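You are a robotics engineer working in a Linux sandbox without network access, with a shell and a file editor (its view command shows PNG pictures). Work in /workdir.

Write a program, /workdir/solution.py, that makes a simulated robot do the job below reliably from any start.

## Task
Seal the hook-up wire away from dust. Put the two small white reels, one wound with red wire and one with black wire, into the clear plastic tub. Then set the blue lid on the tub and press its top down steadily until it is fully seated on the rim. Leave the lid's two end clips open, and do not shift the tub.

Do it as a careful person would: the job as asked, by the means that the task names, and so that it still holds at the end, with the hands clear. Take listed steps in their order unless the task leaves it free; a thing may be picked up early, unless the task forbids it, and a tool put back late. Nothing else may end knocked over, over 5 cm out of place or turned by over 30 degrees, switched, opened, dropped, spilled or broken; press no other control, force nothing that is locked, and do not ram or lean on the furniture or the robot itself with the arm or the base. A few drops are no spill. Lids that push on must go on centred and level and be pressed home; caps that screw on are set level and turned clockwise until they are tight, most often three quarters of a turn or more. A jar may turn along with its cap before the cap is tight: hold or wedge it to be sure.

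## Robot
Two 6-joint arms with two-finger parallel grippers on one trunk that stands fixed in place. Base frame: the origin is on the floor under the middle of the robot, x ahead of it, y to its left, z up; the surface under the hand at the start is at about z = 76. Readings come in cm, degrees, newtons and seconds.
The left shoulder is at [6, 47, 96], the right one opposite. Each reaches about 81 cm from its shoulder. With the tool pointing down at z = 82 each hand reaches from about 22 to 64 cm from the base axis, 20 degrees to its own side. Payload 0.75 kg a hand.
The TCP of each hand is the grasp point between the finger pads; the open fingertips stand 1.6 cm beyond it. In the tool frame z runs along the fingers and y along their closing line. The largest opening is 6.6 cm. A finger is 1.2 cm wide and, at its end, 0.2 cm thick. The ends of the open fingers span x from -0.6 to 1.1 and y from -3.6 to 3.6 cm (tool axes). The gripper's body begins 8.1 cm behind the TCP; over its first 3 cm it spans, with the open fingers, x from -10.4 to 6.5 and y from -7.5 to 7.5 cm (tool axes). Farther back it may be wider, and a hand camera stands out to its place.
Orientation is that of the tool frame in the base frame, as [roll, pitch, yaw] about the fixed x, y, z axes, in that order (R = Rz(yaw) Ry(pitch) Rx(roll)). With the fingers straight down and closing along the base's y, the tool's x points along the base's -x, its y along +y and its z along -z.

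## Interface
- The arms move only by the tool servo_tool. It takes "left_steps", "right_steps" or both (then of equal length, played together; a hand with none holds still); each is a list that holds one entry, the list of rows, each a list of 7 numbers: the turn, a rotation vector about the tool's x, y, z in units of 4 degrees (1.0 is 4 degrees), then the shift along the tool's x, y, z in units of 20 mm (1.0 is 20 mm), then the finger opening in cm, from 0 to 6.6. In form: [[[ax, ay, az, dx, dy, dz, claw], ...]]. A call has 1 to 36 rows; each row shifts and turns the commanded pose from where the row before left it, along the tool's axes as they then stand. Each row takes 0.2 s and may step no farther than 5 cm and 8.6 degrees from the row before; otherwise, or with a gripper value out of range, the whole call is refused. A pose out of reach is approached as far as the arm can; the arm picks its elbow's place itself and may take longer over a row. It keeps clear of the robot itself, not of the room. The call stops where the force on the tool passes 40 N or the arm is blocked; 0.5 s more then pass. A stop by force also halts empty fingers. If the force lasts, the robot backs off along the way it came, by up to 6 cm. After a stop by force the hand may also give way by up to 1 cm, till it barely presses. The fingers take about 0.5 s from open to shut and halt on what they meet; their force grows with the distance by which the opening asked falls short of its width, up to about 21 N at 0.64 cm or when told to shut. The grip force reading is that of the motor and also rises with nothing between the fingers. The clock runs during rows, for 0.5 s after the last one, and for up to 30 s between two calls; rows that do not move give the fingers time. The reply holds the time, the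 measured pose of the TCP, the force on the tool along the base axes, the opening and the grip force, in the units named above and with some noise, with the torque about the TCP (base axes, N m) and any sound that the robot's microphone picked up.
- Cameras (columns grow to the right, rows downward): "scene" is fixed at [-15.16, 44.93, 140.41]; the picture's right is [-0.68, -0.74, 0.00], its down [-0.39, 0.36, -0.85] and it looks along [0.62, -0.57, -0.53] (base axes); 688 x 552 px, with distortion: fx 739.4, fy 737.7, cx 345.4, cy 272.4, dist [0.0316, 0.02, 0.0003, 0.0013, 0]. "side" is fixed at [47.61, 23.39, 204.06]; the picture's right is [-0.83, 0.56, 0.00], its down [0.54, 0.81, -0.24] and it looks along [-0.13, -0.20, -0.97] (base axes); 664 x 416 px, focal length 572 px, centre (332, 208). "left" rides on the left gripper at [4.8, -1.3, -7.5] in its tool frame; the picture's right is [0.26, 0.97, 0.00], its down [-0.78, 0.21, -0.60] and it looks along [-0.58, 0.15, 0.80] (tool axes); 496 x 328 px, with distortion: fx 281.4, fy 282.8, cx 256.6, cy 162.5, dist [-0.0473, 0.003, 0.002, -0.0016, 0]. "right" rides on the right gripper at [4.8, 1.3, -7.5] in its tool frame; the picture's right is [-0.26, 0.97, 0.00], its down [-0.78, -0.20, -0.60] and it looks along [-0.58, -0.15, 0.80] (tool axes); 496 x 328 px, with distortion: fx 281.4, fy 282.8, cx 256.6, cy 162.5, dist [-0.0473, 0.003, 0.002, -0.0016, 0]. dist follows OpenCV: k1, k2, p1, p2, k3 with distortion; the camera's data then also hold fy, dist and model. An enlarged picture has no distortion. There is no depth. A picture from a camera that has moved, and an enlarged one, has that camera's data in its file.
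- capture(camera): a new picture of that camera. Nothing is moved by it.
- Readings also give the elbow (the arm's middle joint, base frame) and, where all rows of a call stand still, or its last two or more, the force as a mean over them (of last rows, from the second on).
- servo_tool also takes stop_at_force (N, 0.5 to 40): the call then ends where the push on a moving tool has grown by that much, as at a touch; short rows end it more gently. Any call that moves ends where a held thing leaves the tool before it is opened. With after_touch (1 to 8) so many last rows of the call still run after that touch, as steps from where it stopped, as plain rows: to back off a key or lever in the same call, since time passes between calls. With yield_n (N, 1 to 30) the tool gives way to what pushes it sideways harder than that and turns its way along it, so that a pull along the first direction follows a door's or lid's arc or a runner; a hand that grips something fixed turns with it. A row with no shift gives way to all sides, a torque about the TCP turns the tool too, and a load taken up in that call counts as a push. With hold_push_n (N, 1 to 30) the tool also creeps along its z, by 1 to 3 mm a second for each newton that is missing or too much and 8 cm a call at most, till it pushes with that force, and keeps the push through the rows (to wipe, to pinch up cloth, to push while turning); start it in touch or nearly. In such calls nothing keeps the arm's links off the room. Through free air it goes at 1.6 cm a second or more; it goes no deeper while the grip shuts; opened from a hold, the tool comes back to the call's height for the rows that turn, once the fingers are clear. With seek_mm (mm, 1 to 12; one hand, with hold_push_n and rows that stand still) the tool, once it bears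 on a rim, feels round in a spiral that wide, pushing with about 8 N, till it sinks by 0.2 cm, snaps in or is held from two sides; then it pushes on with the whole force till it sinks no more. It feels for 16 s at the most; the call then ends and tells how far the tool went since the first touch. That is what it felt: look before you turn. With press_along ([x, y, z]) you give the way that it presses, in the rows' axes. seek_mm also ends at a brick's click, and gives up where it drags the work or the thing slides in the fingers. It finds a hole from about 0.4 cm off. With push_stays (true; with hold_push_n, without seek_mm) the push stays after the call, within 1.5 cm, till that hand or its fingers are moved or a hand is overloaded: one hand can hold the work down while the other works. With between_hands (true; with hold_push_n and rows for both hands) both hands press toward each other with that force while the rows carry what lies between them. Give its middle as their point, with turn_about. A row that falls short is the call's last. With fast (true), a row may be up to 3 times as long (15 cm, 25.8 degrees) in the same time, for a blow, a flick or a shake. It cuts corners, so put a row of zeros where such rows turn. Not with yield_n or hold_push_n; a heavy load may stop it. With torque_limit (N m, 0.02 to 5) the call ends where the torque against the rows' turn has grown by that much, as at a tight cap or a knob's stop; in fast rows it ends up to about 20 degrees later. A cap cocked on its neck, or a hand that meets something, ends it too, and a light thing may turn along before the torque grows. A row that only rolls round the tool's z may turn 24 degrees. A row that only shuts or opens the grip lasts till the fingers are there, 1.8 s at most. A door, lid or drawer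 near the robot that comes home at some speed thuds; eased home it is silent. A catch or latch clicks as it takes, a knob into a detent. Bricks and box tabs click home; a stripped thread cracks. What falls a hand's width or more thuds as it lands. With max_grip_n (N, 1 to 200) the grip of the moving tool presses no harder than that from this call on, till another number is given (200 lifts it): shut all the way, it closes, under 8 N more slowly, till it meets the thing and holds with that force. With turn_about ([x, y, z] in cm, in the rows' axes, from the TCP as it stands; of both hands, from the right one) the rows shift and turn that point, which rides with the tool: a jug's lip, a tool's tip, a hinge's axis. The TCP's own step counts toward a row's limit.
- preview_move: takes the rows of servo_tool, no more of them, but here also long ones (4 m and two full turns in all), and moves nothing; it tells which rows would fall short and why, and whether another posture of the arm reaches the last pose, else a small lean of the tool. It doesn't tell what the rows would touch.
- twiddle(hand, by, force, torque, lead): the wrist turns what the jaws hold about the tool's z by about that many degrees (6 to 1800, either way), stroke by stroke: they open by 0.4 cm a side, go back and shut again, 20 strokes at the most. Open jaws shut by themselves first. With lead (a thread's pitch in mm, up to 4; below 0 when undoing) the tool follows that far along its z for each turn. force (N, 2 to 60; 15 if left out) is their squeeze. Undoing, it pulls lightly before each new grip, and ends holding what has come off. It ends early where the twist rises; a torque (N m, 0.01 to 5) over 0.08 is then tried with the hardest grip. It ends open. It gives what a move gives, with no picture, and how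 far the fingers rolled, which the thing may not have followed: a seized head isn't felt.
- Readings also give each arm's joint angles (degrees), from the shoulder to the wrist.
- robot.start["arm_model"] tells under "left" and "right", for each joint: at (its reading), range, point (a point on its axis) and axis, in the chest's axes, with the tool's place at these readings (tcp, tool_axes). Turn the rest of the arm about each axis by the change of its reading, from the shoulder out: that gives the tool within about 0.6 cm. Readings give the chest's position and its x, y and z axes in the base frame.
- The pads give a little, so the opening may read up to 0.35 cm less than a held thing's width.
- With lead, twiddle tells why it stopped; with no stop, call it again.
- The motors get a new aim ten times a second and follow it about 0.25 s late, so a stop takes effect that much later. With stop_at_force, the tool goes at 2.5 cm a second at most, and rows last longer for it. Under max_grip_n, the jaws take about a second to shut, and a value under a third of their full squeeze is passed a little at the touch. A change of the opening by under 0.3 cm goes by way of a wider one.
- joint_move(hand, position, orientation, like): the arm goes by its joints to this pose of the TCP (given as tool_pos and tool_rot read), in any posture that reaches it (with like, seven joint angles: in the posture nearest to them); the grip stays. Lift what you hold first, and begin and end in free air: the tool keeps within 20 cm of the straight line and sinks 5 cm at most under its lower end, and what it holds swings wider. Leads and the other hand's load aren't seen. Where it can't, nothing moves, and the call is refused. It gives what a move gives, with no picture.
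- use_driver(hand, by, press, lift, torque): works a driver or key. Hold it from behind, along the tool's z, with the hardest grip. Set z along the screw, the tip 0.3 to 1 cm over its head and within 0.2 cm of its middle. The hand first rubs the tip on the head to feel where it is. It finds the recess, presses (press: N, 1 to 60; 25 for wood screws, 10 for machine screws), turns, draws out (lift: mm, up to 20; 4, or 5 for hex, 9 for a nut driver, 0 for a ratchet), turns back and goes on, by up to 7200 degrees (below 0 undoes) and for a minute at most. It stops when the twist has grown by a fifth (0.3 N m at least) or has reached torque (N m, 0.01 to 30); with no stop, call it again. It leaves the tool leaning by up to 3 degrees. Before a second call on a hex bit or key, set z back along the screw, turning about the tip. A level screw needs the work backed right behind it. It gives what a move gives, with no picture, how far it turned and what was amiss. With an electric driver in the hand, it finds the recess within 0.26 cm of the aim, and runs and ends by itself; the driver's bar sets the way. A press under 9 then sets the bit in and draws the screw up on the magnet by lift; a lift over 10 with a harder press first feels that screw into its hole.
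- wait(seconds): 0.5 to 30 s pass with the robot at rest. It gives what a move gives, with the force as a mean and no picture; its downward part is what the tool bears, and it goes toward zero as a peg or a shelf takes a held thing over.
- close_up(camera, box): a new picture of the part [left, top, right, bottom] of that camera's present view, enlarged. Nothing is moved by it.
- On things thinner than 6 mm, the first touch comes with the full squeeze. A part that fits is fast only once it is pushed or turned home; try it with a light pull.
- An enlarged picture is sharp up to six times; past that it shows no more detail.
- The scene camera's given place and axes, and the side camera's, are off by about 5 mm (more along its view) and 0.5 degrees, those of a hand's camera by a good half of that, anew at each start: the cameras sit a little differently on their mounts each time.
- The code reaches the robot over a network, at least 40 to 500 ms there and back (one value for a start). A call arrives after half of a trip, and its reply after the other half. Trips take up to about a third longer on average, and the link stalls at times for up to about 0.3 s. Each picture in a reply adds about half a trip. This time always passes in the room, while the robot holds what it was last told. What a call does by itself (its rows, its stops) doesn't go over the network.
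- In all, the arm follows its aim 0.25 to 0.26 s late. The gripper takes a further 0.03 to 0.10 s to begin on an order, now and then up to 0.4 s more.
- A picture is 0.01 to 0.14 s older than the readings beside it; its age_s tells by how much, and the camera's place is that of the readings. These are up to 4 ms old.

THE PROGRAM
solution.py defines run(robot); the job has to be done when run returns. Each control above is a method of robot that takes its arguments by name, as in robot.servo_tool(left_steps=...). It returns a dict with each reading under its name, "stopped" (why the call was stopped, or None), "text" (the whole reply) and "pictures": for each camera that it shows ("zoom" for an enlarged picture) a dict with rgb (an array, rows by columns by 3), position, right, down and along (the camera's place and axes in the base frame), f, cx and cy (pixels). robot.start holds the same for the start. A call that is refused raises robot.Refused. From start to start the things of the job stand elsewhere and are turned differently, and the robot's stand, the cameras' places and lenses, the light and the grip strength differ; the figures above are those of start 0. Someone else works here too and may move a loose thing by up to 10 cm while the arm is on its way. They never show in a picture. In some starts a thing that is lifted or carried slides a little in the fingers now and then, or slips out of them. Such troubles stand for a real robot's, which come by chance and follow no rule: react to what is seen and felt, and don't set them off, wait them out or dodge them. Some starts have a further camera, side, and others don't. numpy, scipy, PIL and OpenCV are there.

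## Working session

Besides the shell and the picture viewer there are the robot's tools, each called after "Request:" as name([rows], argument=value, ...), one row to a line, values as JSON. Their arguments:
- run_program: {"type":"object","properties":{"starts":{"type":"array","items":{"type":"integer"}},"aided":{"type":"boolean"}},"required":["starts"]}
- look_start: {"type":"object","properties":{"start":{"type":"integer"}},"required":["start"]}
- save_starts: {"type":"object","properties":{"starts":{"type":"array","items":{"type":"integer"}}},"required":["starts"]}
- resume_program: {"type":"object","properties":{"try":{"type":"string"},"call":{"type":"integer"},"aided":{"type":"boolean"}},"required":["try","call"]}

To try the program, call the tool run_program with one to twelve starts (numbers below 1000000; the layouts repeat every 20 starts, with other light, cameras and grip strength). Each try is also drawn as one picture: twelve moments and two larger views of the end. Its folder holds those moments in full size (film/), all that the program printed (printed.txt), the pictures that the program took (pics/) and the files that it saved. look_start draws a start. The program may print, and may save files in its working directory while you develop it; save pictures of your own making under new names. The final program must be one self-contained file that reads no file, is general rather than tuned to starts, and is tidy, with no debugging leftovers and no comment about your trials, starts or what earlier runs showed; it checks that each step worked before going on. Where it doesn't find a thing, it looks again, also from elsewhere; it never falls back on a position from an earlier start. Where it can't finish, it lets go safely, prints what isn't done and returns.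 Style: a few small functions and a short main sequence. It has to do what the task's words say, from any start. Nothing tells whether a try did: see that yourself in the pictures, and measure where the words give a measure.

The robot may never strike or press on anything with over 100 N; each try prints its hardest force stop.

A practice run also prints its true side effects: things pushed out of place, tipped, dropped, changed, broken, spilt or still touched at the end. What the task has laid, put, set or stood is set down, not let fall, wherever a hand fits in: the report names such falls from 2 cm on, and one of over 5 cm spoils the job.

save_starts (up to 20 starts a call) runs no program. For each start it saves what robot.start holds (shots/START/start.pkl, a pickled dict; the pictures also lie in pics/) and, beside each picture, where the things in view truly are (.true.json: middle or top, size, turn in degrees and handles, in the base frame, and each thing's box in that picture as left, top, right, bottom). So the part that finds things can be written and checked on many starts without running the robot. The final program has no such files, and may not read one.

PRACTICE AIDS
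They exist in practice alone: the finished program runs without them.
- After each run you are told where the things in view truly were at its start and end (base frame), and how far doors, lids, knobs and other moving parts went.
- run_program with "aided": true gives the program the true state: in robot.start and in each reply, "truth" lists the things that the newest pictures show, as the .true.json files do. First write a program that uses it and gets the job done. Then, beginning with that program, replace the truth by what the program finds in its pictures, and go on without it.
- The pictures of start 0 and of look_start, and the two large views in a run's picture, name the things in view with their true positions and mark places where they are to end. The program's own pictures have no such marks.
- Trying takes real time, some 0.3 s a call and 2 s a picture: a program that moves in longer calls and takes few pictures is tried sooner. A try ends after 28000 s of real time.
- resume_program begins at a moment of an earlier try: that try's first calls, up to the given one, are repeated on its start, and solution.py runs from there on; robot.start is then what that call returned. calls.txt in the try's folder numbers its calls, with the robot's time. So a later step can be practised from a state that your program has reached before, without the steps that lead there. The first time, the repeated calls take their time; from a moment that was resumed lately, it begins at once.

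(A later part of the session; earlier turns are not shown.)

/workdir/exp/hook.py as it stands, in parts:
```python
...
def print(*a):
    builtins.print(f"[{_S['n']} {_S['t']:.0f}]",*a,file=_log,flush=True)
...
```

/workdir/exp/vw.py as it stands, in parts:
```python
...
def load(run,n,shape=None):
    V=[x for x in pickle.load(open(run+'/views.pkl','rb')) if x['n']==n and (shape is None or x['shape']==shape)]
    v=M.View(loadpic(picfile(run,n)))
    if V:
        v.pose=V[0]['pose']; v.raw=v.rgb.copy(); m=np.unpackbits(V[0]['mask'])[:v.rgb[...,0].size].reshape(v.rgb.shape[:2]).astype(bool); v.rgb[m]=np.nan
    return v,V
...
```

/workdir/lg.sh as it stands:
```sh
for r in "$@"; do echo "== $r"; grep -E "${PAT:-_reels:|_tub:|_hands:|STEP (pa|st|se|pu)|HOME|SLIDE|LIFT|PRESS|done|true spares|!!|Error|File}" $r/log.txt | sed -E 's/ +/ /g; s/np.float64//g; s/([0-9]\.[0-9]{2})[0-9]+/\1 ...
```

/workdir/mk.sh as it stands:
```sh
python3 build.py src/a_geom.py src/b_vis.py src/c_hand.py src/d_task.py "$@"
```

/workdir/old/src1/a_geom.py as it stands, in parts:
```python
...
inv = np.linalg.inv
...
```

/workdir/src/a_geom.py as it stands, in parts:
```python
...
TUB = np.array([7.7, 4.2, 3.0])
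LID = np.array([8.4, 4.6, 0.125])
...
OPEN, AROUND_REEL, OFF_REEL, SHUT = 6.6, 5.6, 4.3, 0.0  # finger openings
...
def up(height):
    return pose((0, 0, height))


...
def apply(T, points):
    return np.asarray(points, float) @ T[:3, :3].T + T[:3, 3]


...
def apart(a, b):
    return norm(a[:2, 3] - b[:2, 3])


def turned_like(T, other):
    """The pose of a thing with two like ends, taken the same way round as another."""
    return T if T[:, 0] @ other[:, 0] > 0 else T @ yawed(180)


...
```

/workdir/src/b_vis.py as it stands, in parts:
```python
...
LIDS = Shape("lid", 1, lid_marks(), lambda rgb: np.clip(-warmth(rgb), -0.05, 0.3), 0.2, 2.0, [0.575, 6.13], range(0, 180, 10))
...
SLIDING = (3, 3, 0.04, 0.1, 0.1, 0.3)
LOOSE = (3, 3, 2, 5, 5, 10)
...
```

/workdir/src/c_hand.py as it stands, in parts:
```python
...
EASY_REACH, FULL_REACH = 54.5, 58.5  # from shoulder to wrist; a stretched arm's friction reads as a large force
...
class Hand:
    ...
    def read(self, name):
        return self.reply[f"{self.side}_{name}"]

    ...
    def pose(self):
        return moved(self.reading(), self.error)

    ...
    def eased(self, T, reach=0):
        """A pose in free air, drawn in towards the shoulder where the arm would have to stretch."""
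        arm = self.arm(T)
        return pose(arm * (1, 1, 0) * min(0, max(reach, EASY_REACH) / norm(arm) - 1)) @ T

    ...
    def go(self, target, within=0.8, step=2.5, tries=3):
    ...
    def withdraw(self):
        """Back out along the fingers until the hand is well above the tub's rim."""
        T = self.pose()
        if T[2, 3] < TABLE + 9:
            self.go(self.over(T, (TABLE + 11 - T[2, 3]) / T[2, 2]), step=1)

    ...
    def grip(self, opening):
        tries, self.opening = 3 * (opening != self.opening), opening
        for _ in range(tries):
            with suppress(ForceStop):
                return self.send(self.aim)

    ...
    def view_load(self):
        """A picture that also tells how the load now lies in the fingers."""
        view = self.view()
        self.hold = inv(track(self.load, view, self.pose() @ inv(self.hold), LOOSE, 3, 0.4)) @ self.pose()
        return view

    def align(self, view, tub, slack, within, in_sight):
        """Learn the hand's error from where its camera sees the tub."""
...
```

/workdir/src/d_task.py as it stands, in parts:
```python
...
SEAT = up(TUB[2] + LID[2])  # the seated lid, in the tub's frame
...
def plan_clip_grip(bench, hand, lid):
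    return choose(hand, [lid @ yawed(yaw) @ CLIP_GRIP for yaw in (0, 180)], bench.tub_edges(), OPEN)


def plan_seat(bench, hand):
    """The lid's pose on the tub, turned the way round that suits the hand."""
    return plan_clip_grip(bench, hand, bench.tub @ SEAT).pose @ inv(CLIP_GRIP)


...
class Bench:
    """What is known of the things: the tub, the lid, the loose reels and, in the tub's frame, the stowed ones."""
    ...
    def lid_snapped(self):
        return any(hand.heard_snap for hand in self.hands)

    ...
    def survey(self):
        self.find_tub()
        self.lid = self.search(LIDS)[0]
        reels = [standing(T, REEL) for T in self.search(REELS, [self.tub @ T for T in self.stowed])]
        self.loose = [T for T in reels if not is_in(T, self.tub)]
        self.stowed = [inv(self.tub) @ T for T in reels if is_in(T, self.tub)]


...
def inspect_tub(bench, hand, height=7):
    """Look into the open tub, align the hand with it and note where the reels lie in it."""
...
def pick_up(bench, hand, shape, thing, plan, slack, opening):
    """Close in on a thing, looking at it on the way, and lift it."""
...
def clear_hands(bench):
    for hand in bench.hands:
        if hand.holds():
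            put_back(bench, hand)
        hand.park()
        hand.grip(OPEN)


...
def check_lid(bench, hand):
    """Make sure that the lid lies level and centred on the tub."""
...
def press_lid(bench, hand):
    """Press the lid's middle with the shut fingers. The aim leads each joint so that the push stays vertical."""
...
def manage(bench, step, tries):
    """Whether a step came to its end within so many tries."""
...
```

```bash
cd /workdir && cat src/d_task.py; cat exp/hook.py
```

```text
from c_hand import *
# ---------------------------------------------------------------- planning

CLIP_GRIP = pose((-9.63, 0, -0.26), (0, -15, 0))  # across an end clip, in the lid's frame
LEANS = [pose(turn=(x, y, 0)) for x in (0, 12, -12, 24, -24) for y in (0, -10, -20, -28) if np.hypot(x, y) < 32]
SEAT = up(TUB[2] + LID[2])  # the seated lid, in the tub's frame
TUB_EDGES = box_marks(TUB)[:, 0]
Plan = namedtuple("Plan", "merit pose")


def clearance(T, points, opening):
    """How far the nearest point lies outside the fingers and body of a hand at T."""
    x, y, z = apply(inv(T), points).T
    width, span = finger_bounds(z, opening)
    fingers = np.max([abs(x) - width, abs(y) - span, -z], axis=0)
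    body = np.max([abs(x - 2.35) - 8.45, abs(y) - 7.5, 9.65 - z], axis=0)
    return np.minimum(fingers, body).min()


def choose(hand, options, obstacles, opening, liking=lambda T: 0):
    """The best of some hand poses: in easy reach, clear of the obstacles, upright and facing away from the shoulder."""
    def merit(T):
        facing = abs((bearing(T[:, 0]) - bearing(hand.arm(T)) + 180) % 360 - 180)
        if facing > 115 or abs(bearing(T[:, 0])) > 165:
            return -np.inf
        stretch = np.interp(norm(hand.arm(T)), (46, EASY_REACH, FULL_REACH, 160), (0, 0.1, 0.5, 100))
        return 1 - np.exp(-clearance(T, obstacles, opening)) - stretch - tilt(T) / 200 - facing / 2000 + liking(T)

    return max((Plan(merit(T), T) for T in options), key=lambda plan: plan.merit)


def plan_reel_grip(bench, hand, reel):
    options = [pose(reel[:3, 3], (0, 0, yaw)) @ pose(turn=(0, lean, 0)) @ up(-0.05)
               for yaw in range(0, 360, 10) for lean in (0, 10, -10, -20, -30)]
    others = [apply(other, REELS.marks[:, 0]) for other in bench.loose if apart(other, reel) > 3]
    obstacles = np.concatenate([bench.tub_edges(), apply(bench.lid, LIDS.marks[:, 0]), *others])
    return choose(hand, options, obstacles, AROUND_REEL)


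def plan_reel_release(bench, hand):
    """A hand pose inside the tub; the first reel goes towards an end, to leave room for the second."""
    def room_left(T):
        return 0 if bench.stowed else 0.5 - 1.5 * np.exp(-0.35 * abs((inv(bench.tub) @ T)[0, 3]))

    spots = [pose((x, y, 2.2 - TUB[2])) for x, y in product(np.arange(-4.5, 4.6, 0.5), (0, 0.7, -0.7, 1.3, -1.3))]
    spots = [spot for spot in spots if all(apart(spot, reel) > 4.2 for reel in bench.stowed)]
    options = [bench.tub @ spot @ side @ lean for spot, side, lean in product(spots, map(yawed, (90, -90)), LEANS)]
    inside = np.concatenate([TUB_EDGES * (0.97, 0.95, 1), *(apply(reel, REELS.marks[:, 0]) for reel in bench.stowed)])
    return choose(hand, options, apply(bench.tub, inside), OFF_REEL, room_left)


def plan_clip_grip(bench, hand, lid):
    return choose(hand, [lid @ yawed(yaw) @ CLIP_GRIP for yaw in (0, 180)], bench.tub_edges(), OPEN)


def plan_seat(bench, hand):
    """The lid's pose on the tub, turned the way round that suits the hand."""
    return plan_clip_grip(bench, hand, bench.tub @ SEAT).pose @ inv(CLIP_GRIP)


# ---------------------------------------------------------------- the bench

class Bench:
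    """What is known of the things: the tub, the lid, the loose reels and, in the tub's frame, the stowed ones."""

    def __init__(self, robot):
        self.robot, self.hands = robot, [Hand(robot, "left"), Hand(robot, "right")]
        self.tub, self.lid, self.loose, self.stowed = None, None, [], []

    def tub_edges(self):
        return apply(self.tub, TUB_EDGES * (1.08, 1, 1))  # with the ledges at its ends

    def lid_snapped(self):
        return any(hand.heard_snap for hand in self.hands)

    def views(self):
        """Pictures from ever more places, each with the slack that its camera's pose calls for."""
        for camera in ("scene", "side"):
            if camera in self.robot.start["pictures"]:
                yield View(self.hands[0].call("capture", camera=camera)["pictures"][camera]), STANDING
        for lookout, hand in product([(28, 36, -50), (38, 20, -100), (36, 40, 30)], self.hands):
            hand.park(*lookout)
            view = hand.view()
            hand.park()
            yield view, LOOSE

    def search(self, shape, known=()):
        found = []
        for view, slack in self.views():
            found += find(shape, view, slack, in_sight=0.4) or (find(shape, view, LOOSE) if shape is LIDS else [])
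            things = distinct([(T, 0) for T in [*found, *known]])
            if len(things) >= shape.count:
                return things[:shape.count]
        raise Trouble(f"cannot find the {shape.name}")

    def find_tub(self):
        tub = standing(self.search(TUBS)[0], TUB)
        self.tub = tub if self.tub is None else turned_like(tub, self.tub)

    def survey(self):
        self.find_tub()
        self.lid = self.search(LIDS)[0]
        reels = [standing(T, REEL) for T in self.search(REELS, [self.tub @ T for T in self.stowed])]
        self.loose = [T for T in reels if not is_in(T, self.tub)]
        self.stowed = [inv(self.tub) @ T for T in reels if is_in(T, self.tub)]


def standing(T, half):
    return pose((*T[:2, 3], TABLE + half[2]), (0, 0, bearing(T[:, 0])))


def is_in(reel, tub):
    return np.all(abs((inv(tub) @ reel)[:2, 3]) < TUB[:2])


# ---------------------------------------------------------------- handling

def inspect_tub(bench, hand, height=7):
    """Look into the open tub, align the hand with it and note where the reels lie in it."""
    hand.grip(OPEN)
    hand.go(hand.eased(plan_seat(bench, hand) @ up(height) @ CLIP_GRIP))
    view = hand.view()
    hand.align(view, bench.tub, LOOSE, 6, 0.3)
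    seen = [inv(bench.tub) @ T for T in find(REELS, view, STANDING) if is_in(T, bench.tub)]
    bench.stowed = distinct([(T, 0) for T in seen + bench.stowed])[:len(bench.stowed)]


def pick_up(bench, hand, shape, thing, plan, slack, opening):
    """Close in on a thing, looking at it on the way, and lift it."""
    for _ in range(4):
        grip = plan(bench, hand, thing).pose
        hold = inv(turned_like(thing, grip)) @ grip
        hand.go(hand.eased(grip @ pose((-2, 0, 11))))
        thing = track(shape, hand.view(), grip @ inv(hold), slack, 5)
        if apart(thing @ hold, grip) < 1.2:
            break
    hand.grip(opening)
    hand.go(hand.over(thing @ hold, 8))
    hand.go(thing @ hold @ up(3.5), 0.4, step=1)
    thing = track(shape, hand.view(), thing, slack, 1.5)
    for height in (1.8, 0.6, 0):
        hand.go(thing @ hold @ up(height), 0.2, tries=2)
    hand.load, hand.origin, hand.hold = shape, thing, hold
    hand.grip(SHUT)
    hand.go(hand.eased(up(TABLE + 12 - thing[2, 3]) @ hand.pose(), norm(hand.arm(hand.pose()))), step=1)
    if not hand.holds():
        raise Trouble(f"the {shape.name} is not in the hand")
    hand.view_load()
    if tilt(inv(hold) @ hand.hold) > 16 and shape is LIDS:
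        raise Trouble(f"the {shape.name} hangs askew in the hand")


def put_down(hand, target, opening):
    """Lower the hand towards a pose until its load is as low as the pose's origin, and let go."""
    hand.go(hand.over(target, 9), step=1.5)
    for height in (6, 3, 1.2, 0):
        hand.go(hand.over(target, height), 0.3, step=0.7, tries=2)
    hand.grip(opening)
    hand.withdraw()


def put_back(bench, hand):
    """Set the load down where it came from, or beside that if the tub has come too near."""
    def room(T):
        return cdist(apply(T, hand.load.marks[:, 0]), bench.tub_edges()).min()

    spot, needed = up(0.4) @ hand.origin, min(3, room(hand.origin) - 1)
    hand.withdraw()
    hand.go(hand.eased(up(TABLE + 12 - spot[2, 3]) @ spot @ hand.hold), step=1.5)
    with suppress(Trouble):
        bench.find_tub()
    while room(spot) < needed:
        spot[1, 3] += hand.outward
    put_down(hand, spot @ hand.hold, AROUND_REEL)


def clear_hands(bench):
    for hand in bench.hands:
        if hand.holds():
            put_back(bench, hand)
        hand.park()
        hand.grip(OPEN)


# ---------------------------------------------------------------- the reels

def set_reel(hand, release, floor, opening):
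    """Let go of the reel at a planned hand pose, raised or lowered to suit how the reel hangs."""
    reel = release @ inv(hand.hold)
    lowest = reel[2, 3] - REEL[2] * abs(reel[2, 2]) - REEL[0] * norm(reel[:2, 2])
    put_down(hand, up(floor + 0.7 - lowest) @ release, opening)
    return standing(reel, REEL)


def pass_reel(bench, hand, reel):
    """Stand a reel on the lid, where the other hand reaches it."""
    inspect_tub(bench, hand)
    pick_up(bench, hand, REELS, reel, plan_reel_grip, LEVEL, AROUND_REEL)
    set_reel(hand, plan_reel_grip(bench, hand, standing(bench.lid, REEL) @ up(2)).pose, TABLE + 0.55, AROUND_REEL)


def stow_reel(bench, hand, reel):
    inspect_tub(bench, hand)
    release = plan_reel_release(bench, hand).pose
    pick_up(bench, hand, REELS, reel, plan_reel_grip, LEVEL, AROUND_REEL)
    hand.go(hand.eased(pose(bench.tub[:3, 3], turn_of(release)) @ pose((-5, 0, 10.5))), step=1.5)
    view = hand.view_load()
    view.hide(apply(hand.pose() @ inv(hand.hold), corners(REEL)))
    hand.align(view, bench.tub, LEVEL, 3, 0.25)
    bench.stowed.append(inv(bench.tub) @ set_reel(hand, release, TABLE + 0.2, OFF_REEL))
    inspect_tub(bench, hand)


def move_next_reel(bench):
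    """Stow the reel that is hardest to stow, or pass it on if the hand that reaches it hardly reaches the tub."""
    def ease(hand, reel):
        return min(plan_reel_grip(bench, hand, reel).merit, releases[hand])

    releases = {hand: plan_reel_release(bench, hand).merit for hand in bench.hands}
    jobs = [(max(bench.hands, key=lambda hand: ease(hand, reel)), reel) for reel in bench.loose]
    hand, reel = min(jobs, key=lambda job: releases[job[0]])
    nearer = max(bench.hands, key=lambda hand: plan_reel_grip(bench, hand, reel).merit)
    if ease(hand, reel) < -0.25 < max(releases.values()) and apart(reel, bench.lid) > 4:
        pass_reel(bench, nearer, reel)
    else:
        stow_reel(bench, hand, reel)


def stow_reels(bench):
    for _ in range(6):
        clear_hands(bench)
        bench.survey()
        if not bench.loose:
            return
        move_next_reel(bench)
    raise Trouble("a reel stays outside the tub")


# ---------------------------------------------------------------- the lid

def set_lid(bench, hand):
    """Carry the lid by a clip, swing its far end in between the tub's sides and lay it down just short of home."""
    def slanted(ahead, height, swing):
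        return seat @ pose((ahead, 0.56 * swing, height), (0, 4, 3.35 * swing)) @ hand.hold

    if apart(bench.lid, bench.tub) > 8:
        inspect_tub(bench, hand, 3)
    pick_up(bench, hand, LIDS, bench.lid, plan_clip_grip, LOOSE, OPEN)
    seat = plan_seat(bench, hand)
    hand.go(hand.eased(slanted(-0.45, 6.5, 0), FULL_REACH), step=1.2)
    for height in (3.4, 1.8):
        hand.go(slanted(-0.45, height, 0), 0.3, step=0.7)
        hand.align(hand.view_load(), bench.tub, SLIDING, 1.5, 0.15)
    for waypoint in (-0.45, 1.2, -0.35), (-0.45, 0.45, -0.35), (-0.45, 0.4, 0.3), (-0.35, 0.1, 0.05):
        hand.go(slanted(*waypoint), 0.2, step=0.2, tries=2)
    hand.grip(OPEN)
    slide_lid_home(hand, seat)
    hand.withdraw()


def slide_lid_home(hand, seat):
    """Nudge the lid's end with the open fingers until it drops into the tub."""
    first = lid = track(LIDS, hand.view(), seat, LOOSE, 1.5, 0.4)
    touch = pose(apply(first, (-LID[0] - 0.38, 0, -0.7)), turn_of(hand.pose()))
    for ahead in np.arange(0, 0.9, 0.2):
        print('SLIDE', twist(inv(seat) @ lid), twist(inv(lid) @ hand.pose())[:3])
        if turn_of(inv(seat) @ lid)[1] < max(0.4, turn_of(inv(seat) @ first)[1] - 1):
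            return
        hand.go(pose(ahead * seat[:3, 0]) @ touch, 0.1, step=0.2, tries=1)
        lid = track(LIDS, hand.view(), lid, LOOSE, 1.5, 0.4)


def check_lid(bench, hand):
    """Make sure that the lid lies level and centred on the tub."""
    seat = plan_seat(bench, hand)
    hand.grip(OPEN)
    hand.go(hand.eased(seat @ up(5) @ CLIP_GRIP))
    bench.lid = track(LIDS, hand.view(), seat, LOOSE, 1.5)
    if tilt(bench.lid) > 6:
        raise Trouble("the lid lies askew")


def press_lid(bench, hand):
    """Press the lid's middle with the shut fingers. The aim leads each joint so that the push stays vertical."""
    top = pose((*bench.lid[:2, 3], TABLE + 2 * TUB[2] + 0.7), (0, 0, bearing(hand.pose()[:, 0])))
    start = choose(hand, [top @ lean for lean in LEANS], bench.tub_edges(), SHUT).pose
    hand.grip(SHUT)
    hand.go(hand.over(start, 4))
    hand.go(start @ up(1.2), 0.3, step=0.7)
    hand.go(start, 0.3, step=0.5, tries=1)
    J, rest = hand.jacobian(), hand.aim
    per_newton = -J @ np.degrees(np.degrees(J[2]) / 100 / STIFFNESS)
    with suppress(ForceStop):
        for force in (10, 17, 24):
            hand.send(moved(rest, force * per_newton), step=0.2)
            hand.send(*[hand.aim] * 10)
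            print('PRESS', force, hand.read('wrist_force'), twist(inv(top) @ hand.pose())[:3])
            if bench.lid_snapped() and force > 15:
                break
        hand.send(moved(rest, -22 * per_newton), step=0.4)
    hand.withdraw()
    if not bench.lid_snapped():
        raise Trouble("the lid did not snap home")


def close_tub(bench):
    stow_reels(bench)
    hand = max(bench.hands, key=lambda hand: sum(plan_clip_grip(bench, hand, T @ up(3)).merit for T in (bench.lid, bench.tub @ SEAT)))
    if not bench.lid_snapped():
        set_lid(bench, hand)
    check_lid(bench, hand)
    press_lid(bench, hand)
    check_lid(bench, hand)


# ---------------------------------------------------------------- the job

def manage(bench, step, tries):
    """Whether a step came to its end within so many tries."""
    for _ in range(tries):
        try:
            step(bench)
            return True
        except (Trouble, bench.robot.Refused) as trouble:
            print(f"{step.__name__}: {trouble}")
    return False


def run(robot):
    bench = Bench(robot)
    if not manage(bench, stow_reels, 8):
        print("Not done: the reels are not both in the tub, and the lid is not on.")
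    elif not manage(bench, close_tub, 8):
        print("Not done: the lid is not seated on the tub.")
    if not manage(bench, clear_hands, 3):
        print("Not done: the hands are not clear.")

# ======== debug hooks
import builtins, time as _time, traceback, pickle
np.set_printoptions(precision=2, suppress=True, linewidth=200)
_log=open('log.txt','w'); _S={'n':0,'t':0,'truth':{}}
def print(*a):
    builtins.print(f"[{_S['n']} {_S['t']:.0f}]",*a,file=_log,flush=True)
class _R:
    def __init__(s,r): s.r=r; s.start=r.start; s.Refused=r.Refused; s.note(r.start)
    def note(s,r):
        _S['t']=r.get('time',_S['t'])
        for t in r.get('truth') or []:
            n=t['name']
            if n in ('tub lid','spares tub','red wire reel','black wire reel'):
                v=np.array([*t['centre'],t['yaw'],t['tilt']]); o=_S['truth'].get(n)
                if o is None or norm((v-o)[:3])>(.15 if n=='spares tub' or n=='tub lid' and _S.get('step') in ('check_lid','press_lid') else 1.5): print('   true',n,v); _S['truth'][n]=v
    def __getattr__(s,k):
        def f(**a):
            r=getattr(s.r,k)(**a); _S['n']+=1; s.note(r)
            if k=='servo_tool':
                x=[l for l in r['text'].split('\n') if not l.startswith(('left','right','chest','time','stops so'))]
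                if x: print('!!',x,r.get(next(iter(a))[:-6]+'_wrist_force'))
            elif 'heard' in r['text']: print('!!',k,[l for l in r['text'].split('\n') if 'heard' in l])
            if k=='wait': print('PRESS',*[(r[h+'_wrist_force'],r[h+'_tool_pos']) for h in ('left','right') if r[h+'_tool_pos'][2]<90])
            return r
        return f
_views=[]
_find=find
def find(shape,view,slack,hints=(),in_sight=0.5,sure=0.8):
    global fit
    real=fit; rec=[]
    def spy(*a,**k): r=real(*a,**k); rec.append(r); return r
    fit=spy
    try: out=_find(shape,view,slack,hints,in_sight,sure)
    finally: fit=real
    print('find',shape.name,' '.join(f'{s:.2f}' for T,s in rec),*[twist(T) for T in out],*(['d',gap(hints[0],out[0])[:3]] if len(hints) and out else []))
    _views.append(dict(n=_S['n'],shape=shape.name,pose=view.pose.copy(),slack=slack,hints=hints,in_sight=in_sight,rec=rec,mask=np.packbits(np.isnan(view.rgb[...,0])))); pickle.dump(_views,open('views.pkl','wb'))
    return out
_align=Hand.align
def _al(s,*a,**k):
    e=s.error; r=_align(s,*a,**k); print('align',s.side,s.error,'change',s.error-e); return r
Hand.align=_al
_go=Hand.go
def _g(s,target,within=0.8,*a,**k):
    if s.holds() and gap(s.pose(),target)[2]>8:
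        _go(s,up(2.5)@s.pose(),step=1); print('LIFT',s.read('opening'),s.read('grasp_force'))
    n=_S['n']; _S['target']=target; _go(s,target,within,*a,**k); _S['target']=None; w=gap(s.pose(),target)
    if max(norm(w[:3]),norm(w[3:])/5)>within+.1: print('go short',_S['n']-n,within,w,twist(target))
    if _S.get('step')=='set_lid' and k.get('step')==0.2 and within==.2: print('lid',_S['n']-n,(target@inv(s.hold))[:3,:3].T@-w[:3],-w[5])
Hand.go=_g
_grip=Hand.grip
def _gr(s,o):
    b=s.opening; _grip(s,o)
    if b!=o: print('grip',s.side,o,s.read('opening'),twist(s.pose()))
Hand.grip=_gr
_send=Hand.send; _L=[]
def _sd(s,*a,**k):
    try: _send(s,*a,**k)
    finally: _L.append((_S['n'],s.side,s.jacobian(),s.aim,s.reading(),s.pose(),s.read('wrist_force'),s.read('opening'),_S.get('target')))
Hand.send=_sd
def _trace(name):
    f=globals()[name]
    def g(bench,*a):
        _S['bench']=bench; _S['step']=name; print('STEP',name,*([a[0].side] if a else []))
        try: return f(bench,*a)
        finally:
            _S['step']=None
            if name=='check_lid': print('HOME',twist(inv(turned_like(bench.tub@SEAT,bench.lid))@bench.lid))
    g.__name__=name; globals()[name]=g
for _n in 'pass_reel stow_reel set_lid check_lid press_lid put_back'.split(): _trace(_n)
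_run=run
def run(robot):
    t=_time.process_time()
    try: _run(_R(robot))
    except Exception: print(traceback.format_exc()); builtins.print('CRASH')
    pickle.dump(_L,open('moves.pkl','wb')); print('cpu',_time.process_time()-t)
```

```bash
cd /workdir && sed -n '/^def set_lid/,/^def check_lid/p' old/d_task_013.py; ls old runs | head -80 | tr '\n' ' '; python3 - <<'E'
import json,glob
f=sorted(glob.glob('shots/0/pics/*scene*.true.json'))[0]
d=json.load(open(f))
for t in (d if isinstance(d,list) else d.get('things',d)):
    if t['name'] in('tub lid','spares tub'): print(t)
E
ls runs/016_*0*/ | head -20; head -5 runs/016_*8*/calls.txt | cut -c1-200
```

```text
def set_lid(bench, hand):
    if apart(bench.lid, bench.tub) > 8:
        inspect(bench, hand, 3)
    pick_up(bench, hand, LIDS, bench.lid, plan_clip_grip, LOOSE, OPEN)
    home, grip = seat(bench, hand), CLIP_GRIP
    hand.hover(home @ up(6) @ grip, step=1.2)
    for height in (3, 1.6):
        hand.go(home @ up(height) @ grip, 0.3, step=0.7)
        view = hand.view()
        hand.align(view, bench.tub, LEVEL, 1.5, 0.15)
        grip = inv(track(LIDS, view, hand.pose() @ inv(grip), LOOSE, 3, 0.4)) @ hand.pose()
    for shift, height, slant in ((-0.45, 1.5, 1), (-0.45, 0.55, 1), (0.05, 0.55, 1), (0.12, 0.15, 0)):
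        hand.go(home @ pose((shift, shift, height), (2.5 * slant, 4 * slant, 0)) @ grip, 0.15, step=0.25, tries=2 if height > 1 else 1)
        print('LID', twist(inv(home) @ hand.pose() @ inv(grip)))
    hand.grip(OPEN)
    bench.lid = home
    hand.withdraw()


def press_lid(bench, hand):
    top = seat(bench, hand) @ up(0.6)
    top = pose(top[:3, 3], (0, 0, bearing(hand.pose()[:, 0])))
    start = choose(hand, [top @ lean for lean in LEANS], bench.tub_edges(), SHUT).pose
    hand.grip(SHUT)
    hand.hover(start @ up(4))
    hand.go(start @ up(1.2), 0.3, step=0.7)
    hand.go(start, 0.3, step=0.5, tries=1)
    J, rest = hand.jacobian(), hand.aim
    per_newton = -J @ np.degrees(np.degrees(J[2]) / 100 / STIFFNESS)
    for force in (6, 12, 18, 23, 28, 32):
        hand.send(moved(rest, force * per_newton), step=0.2)
        print('PRESS', force, hand.read('wrist_force'), twist(inv(top) @ hand.pose())[:3], hand.heard_snap)
        if hand.heard_snap and force > 20:
            break
    bench.robot.wait(seconds=3)
    hand.send(moved(rest, -22 * per_newton), step=0.4)
    hand.withdraw()


def run(robot):
    bench = Bench(robot)
    for _ in range(10):
        try:
            for hand in bench.hands:
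                if hand.holds():
                    hand.withdraw()
                    put_down(hand, up(0.3) @ hand.taken_from, AROUND_REEL)
            bench.survey()
            if bench.loose:
                stow_reel(bench)
                continue
            hand = max(bench.hands, key=lambda hand: sum(plan_clip_grip(bench, hand, T).merit for T in (bench.lid, bench.tub @ SEAT)))
            if apart(bench.lid, bench.tub) > 8 or not lid_is_home(bench, hand):
                if hand.heard_snap:
                    break
                set_lid(bench, hand)
                if not lid_is_home(bench, hand):
                    raise Trouble("the lid lies askew")
            press_lid(bench, hand)
            if lid_is_home(bench, hand) and hand.heard_snap:
                hand.park()
                print("done")
                return
        except Trouble as trouble:
            print("TROUBLE", trouble)
    print("not done")
old: c_hand_013.py d_task_013.py src1  runs: 002_start0 003_start0 004_start0 004_start1 005_start1 006_start3 006_start4 006_start7 007_start16 008_start16 009_start15 009_start16 009_start3 010_start0 011_start0 011_start16 011_start3 012_start0 012_start2 012_start8 013_start0 014_start0 014_start2 014_start8 015_start0 015_start14 015_start8 016_start14 016_start8 {'name': 'spares tub', 'centre': [46.2, 3.7, 79.0], 'size': [16.6, 8.4, 6.0], 'yaw': -75.0, 'tilt': 0, 'foot_top_z': [76.0, 82.0], 'box': [197, 317, 327, 443]}
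{'name': 'tub lid', 'centre': [32.0, 5.0, 76.3], 'size': [16.8, 9.2, 0.7], 'yaw': -90.0, 'tilt': 0, 'foot_top_z': [76.0, 76.7], 'box': [250, 402, 411, 520]}
1 2.2 s servo_tool
2 4.3 s servo_tool
3 4.4 s capture
4 5.3 s capture
5 7.0 s capturels: cannot access 'runs/016_*0*/': No such file or directory
```

```bash
cd /workdir && for r in runs/014_* runs/013_*; do PAT='STEP (se|pr)|\] lid|HOME|snap|true spares' sh lg.sh $r | head -16; done
```

```text
== runs/014_start0
[0 0] true spares tub [ 46.2 3.7 79. -75. 0. ]
[83 147] STEP set_lid left
[106 187] STEP set_lid left
[141 256] HOME [ 0. 0.14 -0.57 -0.17 1.86 0.57]
[141 256] STEP press_lid left
[151 279] true spares tub [ 46.4 3.7 79. -75. 0. ]
[156 289] true spares tub [ 46.2 3.9 79. -75. 0. ]
[163 298] STEP set_lid right
[175 325] true spares tub [ 46.5 1.9 79. -74. 0. ]
[176 327] true spares tub [ 46.8 1.6 79. -74. 0. ]
[194 354] true spares tub [ 46.5 1.5 79. -76. 0. ]
[200 363] STEP set_lid left
[240 436] HOME [-0.13 -0.18 0.39 -2.98 1.48 0.14]
[240 436] STEP press_lid left
[247 450] true spares tub [ 46.6 1.3 79. -76. 0. ]
== runs/014_start2
[0 0] true spares tub [ 46.5 7.6 79. -179. 0. ]
[140 237] STEP set_lid left
[171 298] HOME [ 0.13 0.17 0. 0.66 -0.74 -0.07]
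[171 298] STEP press_lid left
[178 312] !! ['heard: snap'] [3.9, -4.3, 14.4]
[179 314] true spares tub [ 46.6 7.8 79. -178. 0. ]
[188 334] HOME [ 0.21 0.15 0.06 0.31 -0.65 -0.18]
== runs/014_start8
[0 0] true spares tub [ 61.3 59.5 79. 134. 0. ]
[105 155] STEP set_lid left
[133 203] true spares tub [ 61.5 59.5 79. 135. 0. ]
[134 204] true spares tub [ 61.8 59.5 79. 135. 0. ]
[139 209] HOME [-0.03 -0.01 0.36 -0.13 1.49 1.5 ]
[139 209] STEP press_lid left
[161 244] STEP set_lid left
[190 287] HOME [-0.1 0.21 0.34 -0.02 1.57 1.2 ]
[190 287] STEP press_lid left
[212 323] STEP set_lid left
[223 342] true spares tub [ 61.7 59.3 79. 136. 0. ]
[239 362] HOME [-0.12 0.13 0.36 -0.01 1.5 0.74]
[239 362] STEP press_lid left
[249 380] !! wait ['heard: snap']
[254 391] HOME [-0.12 0.13 0.36 -0.01 1.5 0.74]
== runs/013_start0
[0 0] true spares tub [ 46.2 3.7 79. -75. 0. ]
[61 121] true spares tub [ 46. 4.1 79. -76. 0. ]
[97 197] true spares tub [ 45.6 4. 79. -76. 0. ]
[131 268] HOME [ 0.01 -0.17 -0.02 0.16 0.72 -0.73 1.04 -1.04 1.4 1.14 1.74 1.47]
[145 296] true spares tub [ 45.5 3.8 79. -76. 0. ]
[160 329] true spares tub [ 45.3 3.7 79. -76. 0. ]
[161 330] !! ['heard: snap'] [21.9, 18.0, -3.9]
[187 385] HOME [-0.14 -0.24 0.14 0.24 0.76 -0.76 0.92 -0.93 1.39 1.13 1.6 1.35]
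```

```bash
cd /workdir && cp src/d_task.py old/d_task_016.py && python3 - <<'E'
import re
s=open('src/d_task.py').read()
a=s.index('def set_lid'); b=s.index('def check_lid')
new='''def lid_on_way(ahead, swing, height, roll):
    """The lid's pose relative to its seat. Its far end hangs low; the height is that of its near left corner."""
    corner = pose((-LID[0], TUB[1], 0))
    slant = corner @ pose(turn=(0, 6, 0)) @ pose(turn=(-roll, 0, 0)) @ inv(corner)
    return pose((ahead, 0.56 * swing, height), (0, 0, 3.35 * swing)) @ slant


def set_lid(bench, hand):
    """Carry the lid by a clip, dip a far corner into the tub, slide it up to the walls and lower the rest."""
    if apart(bench.lid, bench.tub) > 8:
        inspect_tub(bench, hand, 3)
    pick_up(bench, hand, LIDS, bench.lid, plan_clip_grip, LOOSE, OPEN)
    seat = plan_seat(bench, hand)
    hand.go(hand.eased(seat @ lid_on_way(-0.5, 0, 7, 4) @ hand.hold, FULL_REACH), step=1.2)
    for height in (4.2, 2.8):
        hand.go(seat @ lid_on_way(-0.5, -0.5, height, 4) @ hand.hold, 0.3, step=0.7)
        hand.align(hand.view_load(), bench.tub, SLIDING, 1.5, 0.15)
    for waypoint in WAY_IN:
        hand.go(seat @ lid_on_way(*waypoint) @ hand.hold, 0.2, step=0.2, tries=2)
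    hand.grip(OPEN)
    hand.withdraw()


'''
s=s[:a]+new+s[b:]
s=s.replace("TUB_EDGES = box","WAY_IN = [(-0.5, -0.5, 2.4, 4), (-0.45, -0.5, 1.4, 4), (-0.2, 0.15, 1.3, 4), (0.05, 0.35, 1.0, 0), (0.35, 0.1, 0.1, 0)]\nTUB_EDGES = box")
open('src/d_task.py','w').write(s)
h=open('exp/hook.py').read()
h=h.replace("""    if _S.get('step')=='set_lid' and k.get('step')==0.2 and within==.2: print('lid',_S['n']-n,(target@inv(s.hold))[:3,:3].T@-w[:3],-w[5])""",
"""    if _S.get('step')=='set_lid' and k.get('step')==0.2 and within==.2: R=(target@inv(s.hold))[:3,:3].T; print('WAY',_S['n']-n,R@-w[:3],(R@-w[3:]).round(1),_rel())""")
h=h.replace("""                v=np.array([*t['centre'],t['yaw'],t['tilt']]); o=""","""                v=np.array([*t['centre'],t['yaw'],t['tilt']]); _S[n]=t; o=""")
h=h.replace("_views=[]","""def _rel():
    if 'tub lid' not in _S: return ''
    l,t=_S['tub lid'],_S['spares tub']; T=turned_like(pose(t['centre'],(0,0,t['yaw'])),_S['hand'].pose())
    return f"T{apply(inv(T@up(3)),l['centre']).round(1)} yaw {(l['yaw']-t['yaw']+90)%180-90:.0f} tilt {l['tilt']} {l['foot_top_z']}"
_views=[]""")
h=h.replace("_S['bench']=bench;","_S['bench']=bench; _S['hand']=a[0];")
h=h.replace("bench.lid))@bench.lid))","bench.lid))@bench.lid),_rel())")
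open('exp/hook.py','w').write(h)
open('exp/lidonly.py','w').write('''
def stow_reels(bench):
    clear_hands(bench); bench.survey()
_count=[0]
def close_tub(bench):
    stow_reels(bench)
    if 'H' not in _S: _S['H']=max(bench.hands, key=lambda hand: sum(plan_clip_grip(bench, hand, T @ up(3)).merit for T in (bench.lid, bench.tub @ SEAT)))
    hand=_S['H']
    while _count[0]<2 and not bench.lid_snapped():
        set_lid(bench, hand); _count[0]+=1
        check_lid(bench, hand)
    press_lid(bench, hand)
    check_lid(bench, hand)
def _run(robot):
    bench = Bench(robot)
    manage(bench, close_tub, 2)
''')
E
cat build.py; sh mk.sh exp/hook.py exp/lidonly.py; sed -i 's/SLIDE|LIFT/WAY|LIFT/' lg.sh
```

```text
import re,sys
out=''
for f in sys.argv[1:]:
    out+=re.sub(r'^from [a-z]_\w+ import \*\n','',open(f).read(),flags=re.M)+'\n'
open('solution.py','w').write(out)
```

Request:
run_program(starts=[0,8,14], aided=true)

```text
start 0: the program ran to its end; ended at 51 s after 26 calls; force stops 0; side effects: none; picture: runs/017_start0/film.png
truly, at the start (base frame, cm): red wire reel middle [45.7, -16.0, 77.2], turned -177.0 degrees; spares tub middle [46.2, 3.7, 79.0], turned -75.0 degrees; black wire reel middle [47.9, 18.9, 77.2], turned -9.0 degrees; right lid clip middle [32.0, -4.5, 76.7], turned to 99.9 degrees (shut 0.0, open 100.0); tub lid middle [32.0, 5.0, 76.3], turned -90.0 degrees; left lid clip middle [32.0, 14.5, 76.7], turned to 99.9 degrees (shut 0.0, open 100.0); sponge middle [57.5, 2.5, 76.9]; transmitter bind button middle [62.4, 15.7, 80.2], slid to -0.0 (shut 0.0, open 0.2); steel parts dish middle [62.5, -34.0, 78.1], turned -90.0 degrees; red arming switch middle [63.6, 27.9, 81.4], turned to -22.0 degrees (shut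 -22.0, open 22.0); green power board middle [70.0, 0.0, 76.2], turned -84.0 degrees
truly, at the end (base frame, cm): red wire reel middle [45.7, -16.0, 77.2], turned -177.0 degrees; spares tub middle [45.3, -4.1, 79.0], turned -76.0 degrees; black wire reel middle [47.9, 18.9, 77.2], turned -9.0 degrees; left lid clip middle [32.3, 14.4, 76.7], turned to 99.9 degrees (shut 0.0, open 100.0); tub lid middle [32.4, 4.9, 76.3], turned -90.0 degrees; right lid clip middle [32.4, -4.6, 76.7], turned to 100.0 degrees (shut 0.0, open 100.0); sponge middle [57.5, 2.5, 76.9]; transmitter bind button middle [62.4, 15.7, 80.2], slid to -0.0 (shut 0.0, open 0.2); red arming switch middle [63.6, 27.9, 81.4], turned to -22.0 degrees (shut -22.0, open 22.0); yaw stick middle [68.1, 15.9, 82.3], turned to 0.0 degrees (shut -26.0, open 26.0); radio transmitter middle [71.9, 20.4, 78.3], turned -98.0 degrees; transmitter power switch middle [68.3, 20.9, 81.4], turned to -22.0 degrees (shut -22.0, open 22.0); throttle stick middle [68.1, 26.0, 81.9], turned to -26.0 degrees (shut -26.0, open 26.0); green power board middle [70.0, 0.0, 76.2], turned -84.0 degrees; steel parts dish middle [62.5, -34.0, 78.1], turned -90.0 degrees
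truly, parts that move: right lid clip turns from 0 (shut) to 100 (open) degrees: 99.9 at the start, 99.9 to 100 on the way, 100 at the end; left lid clip turns from 0 (shut) to 100 (open) degrees: 99.9 at the start, 99.8 to 99.9 on the way, 99.9 at the end; transmitter bind button slides from 0 (shut) to 2 (open) mm: -0 at the start, -0 to -0 on the way, -0 at the end; red arming switch turns from -22 (shut) to 22 (open) degrees: -22 at the start, -22 to -22 on the way, -22 at the end; yaw stick turns from -26 (shut) to 26 (open) degrees: 0 at the start, 0 to 0 on the way, 0 at the end; throttle stick turns from -26 (shut) to 26 (open) degrees: -26 at the start, -26 to -26 on the way, -26 at the end; transmitter power switch turns from -22 (shut) to 22 (open) degrees: -22 at the start, -22 to -22 on the way, -22 at the end

start 8: the program ran to its end; ended at 134 s after 80 calls; force stops 0; side effects: none; picture: runs/017_start8/film.png
truly, at the start (base frame, cm): red wire reel middle [68.3, 44.4, 77.2], turned -48.0 degrees; spares tub middle [61.3, 59.5, 79.0], turned 134.0 degrees; black wire reel middle [45.3, 76.2, 77.2], turned 83.0 degrees; tub lid middle [47.4, 54.4, 76.3], turned -45.0 degrees; left lid clip middle [40.7, 61.2, 76.7], turned to 99.9 degrees (shut 0.0, open 100.0); right lid clip middle [54.1, 47.7, 76.7], turned to 99.9 degrees (shut 0.0, open 100.0)
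truly, at the end (base frame, cm): red wire reel middle [68.3, 44.4, 77.2], turned -48.0 degrees; spares tub middle [61.7, 59.2, 79.0], turned 135.0 degrees; black wire reel middle [45.3, 76.2, 77.2], turned 83.0 degrees; left lid clip middle [55.0, 65.8, 82.3], turned to 100.0 degrees (shut 0.0, open 100.0); tub lid middle [61.7, 59.1, 81.9], turned -45.0 degrees; sponge middle [67.2, 70.7, 76.9]; right lid clip middle [68.5, 52.5, 82.3], turned to 100.0 degrees (shut 0.0, open 100.0); transmitter bind button middle [61.3, 83.5, 80.2], slid to -0.0 (shut 0.0, open 0.2); yaw stick middle [65.2, 87.7, 82.3], turned to 0.0 degrees (shut -26.0, open 26.0); red arming switch middle [53.6, 93.0, 81.4], turned to -22.0 degrees (shut -22.0, open 22.0); radio transmitter middle [64.7, 93.6, 78.3], turned -53.0 degrees; green power board middle [77.8, 77.8, 76.2], turned -39.0 degrees; throttle stick middle [58.0, 94.8, 81.9], turned to -26.0 degrees (shut -26.0, open 26.0); fourth propeller nut middle [37.3, 97.8, 86.9], turned -45.0 degrees; fourth motor middle [37.3, 97.8, 83.4], turned to 0.0 degrees (shut 0.0, open 360.0); solder spool middle [82.1, 91.3, 77.4], turned -45.0 degrees
truly, parts that move: left lid clip turns from 0 (shut) to 100 (open) degrees: 99.9 at the start, 97.9 to 100 on the way, 100 at the end; right lid clip turns from 0 (shut) to 100 (open) degrees: 99.9 at the start, 99.9 to 100 on the way, 100 at the end; transmitter bind button slides from 0 (shut) to 2 (open) mm: -0 at the start, -0 to -0 on the way, -0 at the end; yaw stick turns from -26 (shut) to 26 (open) degrees: 0 at the start, 0 to 0 on the way, 0 at the end; transmitter power switch turns from -22 (shut) to 22 (open) degrees: -22 at the start, -22 to -22 on the way, -22 at the end; red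 arming switch turns from -22 (shut) to 22 (open) degrees: -22 at the start, -22 to -22 on the way, -22 at the end; throttle stick turns from -26 (shut) to 26 (open) degrees: -26 at the start, -26 to -26 on the way, -26 at the end; fourth motor turns from 0 (shut) to 360 (open) degrees: 0 at the start, 0 to 0 on the way, 0 at the end

start 14: the program ran to its end; ended at 192 s after 101 calls; force stops 0; side effects: none; picture: runs/017_start14/film.png
truly, at the start (base frame, cm): red wire reel middle [41.0, -15.6, 77.2], turned -107.0 degrees; spares tub middle [52.0, -6.2, 79.0], turned 96.0 degrees; black wire reel middle [51.4, 16.8, 77.2], turned 146.0 degrees; right lid clip middle [37.0, -9.5, 76.7], turned to 99.9 degrees (shut 0.0, open 100.0); left lid clip middle [37.0, 9.5, 76.7], turned to 99.9 degrees (shut 0.0, open 100.0); tub lid middle [37.0, 0.0, 76.3], turned -90.0 degrees; sponge middle [62.5, -2.5, 76.9]
truly, at the end (base frame, cm): red wire reel middle [41.0, -15.6, 77.2], turned -107.0 degrees; spares tub middle [51.1, -6.2, 79.0], turned 97.0 degrees; black wire reel middle [51.4, 16.8, 77.2], turned 146.0 degrees; right lid clip middle [52.2, -15.6, 82.3], turned to 100.0 degrees (shut 0.0, open 100.0); tub lid middle [51.1, -6.2, 82.0], turned -84.0 degrees; left lid clip middle [50.1, 3.3, 82.3], turned to 100.0 degrees (shut 0.0, open 100.0); sponge middle [62.5, -2.5, 76.9]; green power board middle [75.0, -5.0, 76.2], turned -84.0 degrees; steel parts dish middle [67.5, -39.0, 78.1], turned -90.0 degrees; soldering iron middle [83.8, -20.5, 80.4], turned -90.0 degrees; transmitter bind button middle [67.4, 10.7, 80.2], slid to -0.0 (shut 0.0, open 0.2); yaw stick middle [73.1, 10.9, 82.3], turned to 0.0 degrees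 (shut -26.0, open 26.0); iron cord middle [84.2, -22.6, 76.8]; iron stand middle [85.0, -20.5, 78.6], turned -90.0 degrees; flux remover spray trigger middle [79.2, -38.8, 91.0], turned to -0.0 degrees (shut 0.0, open 20.0); fourth propeller nut middle [60.5, 37.8, 86.9], turned -90.0 degrees
truly, parts that move: right lid clip turns from 0 (shut) to 100 (open) degrees: 99.9 at the start, 97.9 to 100 on the way, 100 at the end; left lid clip turns from 0 (shut) to 100 (open) degrees: 99.9 at the start, 99.9 to 100 on the way, 100 at the end; fourth motor turns from 0 (shut) to 360 (open) degrees: 0 at the start, 0 to 0 on the way, 0 at the end; transmitter bind button slides from 0 (shut) to 2 (open) mm: -0 at the start, -0 to -0 on the way, -0 at the end; yaw stick turns from -26 (shut) to 26 (open) degrees: 0 at the start, 0 to 0 on the way, 0 at the end; flux remover spray trigger turns from 0 (shut) to 20 (open) degrees: -0 at the start, -0 to -0 on the way, -0 at the end; transmitter power switch turns from -22 (shut) to 22 (open) degrees: -22 at the start, -22 to -22 on the way, -22 at the end; red arming switch turns from -22 (shut) to 22 (open) degrees: -22 at the start, -22 to -22 on the way, -22 at the end
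```

```bash
cd /workdir; sh lg.sh runs/017_* | head -110
```

```text
== runs/017_start0
[0 0] true spares tub [ 46.2 3.7 79. -75. 0. ]
[5 6] STEP set_lid left
[6 14] true spares tub [ 45.5 -2.3 79. -76. 0. ]
[7 14] true spares tub [ 45.3 -4.1 79. -76. 0. ]
[7 14] close_tub: the tub is not where it was
[12 21] STEP set_lid left
[25 50] LIFT 0.0 16.5
[26 51] !! ['stopped in row 1 (left hand): the held thing left the tool'] [-1.2, 0.3, -2.3]
[26 51] close_tub: stopped in row 1 (left hand): the held thing left the tool
== runs/017_start14
[0 0] true spares tub [52. -6.2 79. 96. 0. ]
[5 6] STEP set_lid right
[18 31] LIFT 0.0 24.6
[19 32] !! ['stopped in row 1 (right hand): the held thing left the tool'] [4.6, 3.7, 0.4]
[19 32] close_tub: stopped in row 1 (right hand): the held thing left the tool
[25 41] STEP set_lid right
[39 67] LIFT 4.28 32.3
[48 87] WAY 2 [-0. -0.03 -0.05] [-0. -0.1 0.2] T[-0.9 -0. 2. ] yaw -2 tilt 8 [82.3, 85.6]
[49 90] WAY 1 [-0.03 -0.18 0.02] [ 0. -0.2 -0.4] T[-0.8 -0.2 1.2] yaw -2 tilt 7 [81.6, 84.7]
[51 93] true spares tub [51.6 -6.1 79. 97. 0. ]
[51 93] WAY 2 [ 0.05 0.1 -0.08] [ 0.3 -0.1 0.2] T[-0.6 0.1 1. ] yaw 0 tilt 7 [81.6, 84.5]
[52 96] WAY 1 [ 0.08 -0.06 0.07] [-0.2 -0.2 -0.3] T[-0.4 -0.1 0.6] yaw 0 tilt 5 [81.6, 83.7]
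[53 98] WAY 1 [-0.01 0.07 0.01] [ 0.3 -0. -0. ] T[-0.1 0. 0.2] yaw -1 tilt 2 [81.6, 82.8]
[56 102] HOME [ 0.29 0.24 0.01 -0.03 -0.27 -0.12] T[ 0. 0. -0.1] yaw 0 tilt 0 [81.6, 82.3]
[56 102] STEP set_lid right
[68 123] true spares tub [51.4 -6.2 79. 97. 0. ]
[78 142] WAY 2 [ 0.15 0.01 -0.12] [-0. 0. 0.2] T[-0.7 -0. 1.8] yaw -3 tilt 8 [82.2, 85.5]
[79 145] WAY 1 [-0.05 -0.02 -0.04] [ 0.1 -0.1 0.1] T[-0.8 -0. 1.1] yaw -2 tilt 7 [81.6, 84.6]
[80 147] true spares tub [51.2 -6.2 79. 97. 0. ]
[80 147] WAY 1 [-0.02 0.13 -0.14] [ 0.1 0.1 -0.3] T[-0.6 0.2 1. ] yaw -1 tilt 7 [81.6, 84.4]
[81 150] WAY 1 [ 0.11 -0.05 -0.03] [ 0.1 -0.1 0.2] T[-0.2 0. 0.6] yaw 0 tilt 4 [81.6, 83.6]
[83 153] WAY 2 [ 0.09 0.04 -0.11] [ 0. -0. -0.2] T[-0. 0. 0.1] yaw -1 tilt 1 [81.6, 82.7]
[87 159] HOME [ 0.4 0.25 0.02 0.18 -0.25 -0.4 ] T[-0. 0. -0.1] yaw -1 tilt 0 [81.6, 82.3]
[94 175] PRESS 10 [-9.4, -5.2, 11.1] [-0.23 -0.04 -0.3 ]
[95 178] !! ['heard: snap'] [-4.3, -0.4, 16.7]
[96 180] PRESS 17 [-3.4, -1.0, 17.7] [-0.34 -0.03 -0.32]
[101 192] HOME [ 0.33 0.2 0.08 0.14 -0.25 -0.3 ] T[-0. -0. 0.] yaw -1 tilt 0 [81.6, 82.3]
== runs/017_start8
[0 0] true spares tub [ 61.3 59.5 79. 134. 0. ]
[5 4] STEP set_lid left
[18 26] LIFT 4.29 25.0
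[28 43] WAY 1 [0. 0.02 0.04] [-0. -0.1 -0.2] T[-0.7 -0.4 2. ] yaw -2 tilt 8 [82.3, 85.6]
[29 45] WAY 1 [-0.08 0.07 0.01] [ 0. -0.1 0.1] T[-0.7 -0.3 1.1] yaw -1 tilt 7 [81.6, 84.6]
[30 46] WAY 1 [-0.01 0.04 -0.16] [-0. 0.1 -0.3] T[-0.4 -0.1 0.9] yaw 1 tilt 6 [81.5, 84.3]
[31 50] true spares tub [ 61.6 59.5 79. 135. 0. ]
[32 52] WAY 2 [ 0.07 -0.02 0.13] [0.2 0. 0.3] T[-0.2 -0.1 0.5] yaw 1 tilt 4 [81.6, 83.5]
[33 56] true spares tub [ 61.5 59.3 79. 135. 0. ]
[34 57] WAY 2 [ 0.02 -0.03 -0.06] [-0.3 -0.1 0. ] T[-0.1 -0.1 0.1] yaw 0 tilt 1 [81.6, 82.6]
[38 62] HOME [0.21 0.03 0.17 0.34 0.11 1.45] T[ 0. 0. -0.1] yaw 0 tilt 0 [81.6, 82.3]
[38 62] STEP set_lid left
[56 88] WAY 2 [ 0.1 -0.09 -0.08] [-0.5 0. -0.2] T[-0.6 -0.4 1.7] yaw -1 tilt 8 [82.0, 85.5]
[58 93] WAY 2 [-0.03 0.12 -0.01] [ 0.1 -0.2 0.1] T[-0.6 -0.2 1. ] yaw -1 tilt 7 [81.6, 84.5]
[59 95] WAY 1 [-0.13 0.05 0.05] [ 0.1 -0. -0.3] T[-0.5 0.1 1. ] yaw 1 tilt 7 [81.6, 84.4]
[60 97] true spares tub [ 61.7 59.2 79. 135. 0. ]
[61 100] WAY 2 [ 0.1 -0.16 -0.08] [0.1 0. 0.5] T[-0.1 -0.1 0.4] yaw 1 tilt 3 [81.6, 83.3]
[62 102] WAY 1 [ 0. -0. -0.04] [-0. -0.2 0.2] T[ 0.1 -0.1 0.1] yaw 0 tilt 1 [81.6, 82.6]
[63 104] !! ['heard: snap'] [-15.4, -7.6, 1.5]
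[66 107] HOME [0.15 0.06 0.19 0.28 0.1 1.55] T[ 0. 0. -0.1] yaw 0 tilt 0 [81.6, 82.3]
[73 120] PRESS 10 [-1.6, 1.5, 13.9] [0.08 0.04 0.07]
[75 125] true spares tub [ 61.5 59. 79. 136. 0. ]
[75 125] PRESS 17 [-6.0, 1.0, 20.4] [ 0.05 -0.13 0.01]
[76 130] true spares tub [ 61.7 59.2 79. 135. 0. ]
[80 134] HOME [0.18 0.22 0.17 0.29 0.19 1.45] T[ 0.1 -0.1 -0.1] yaw 0 tilt 0 [81.6, 82.3]
```

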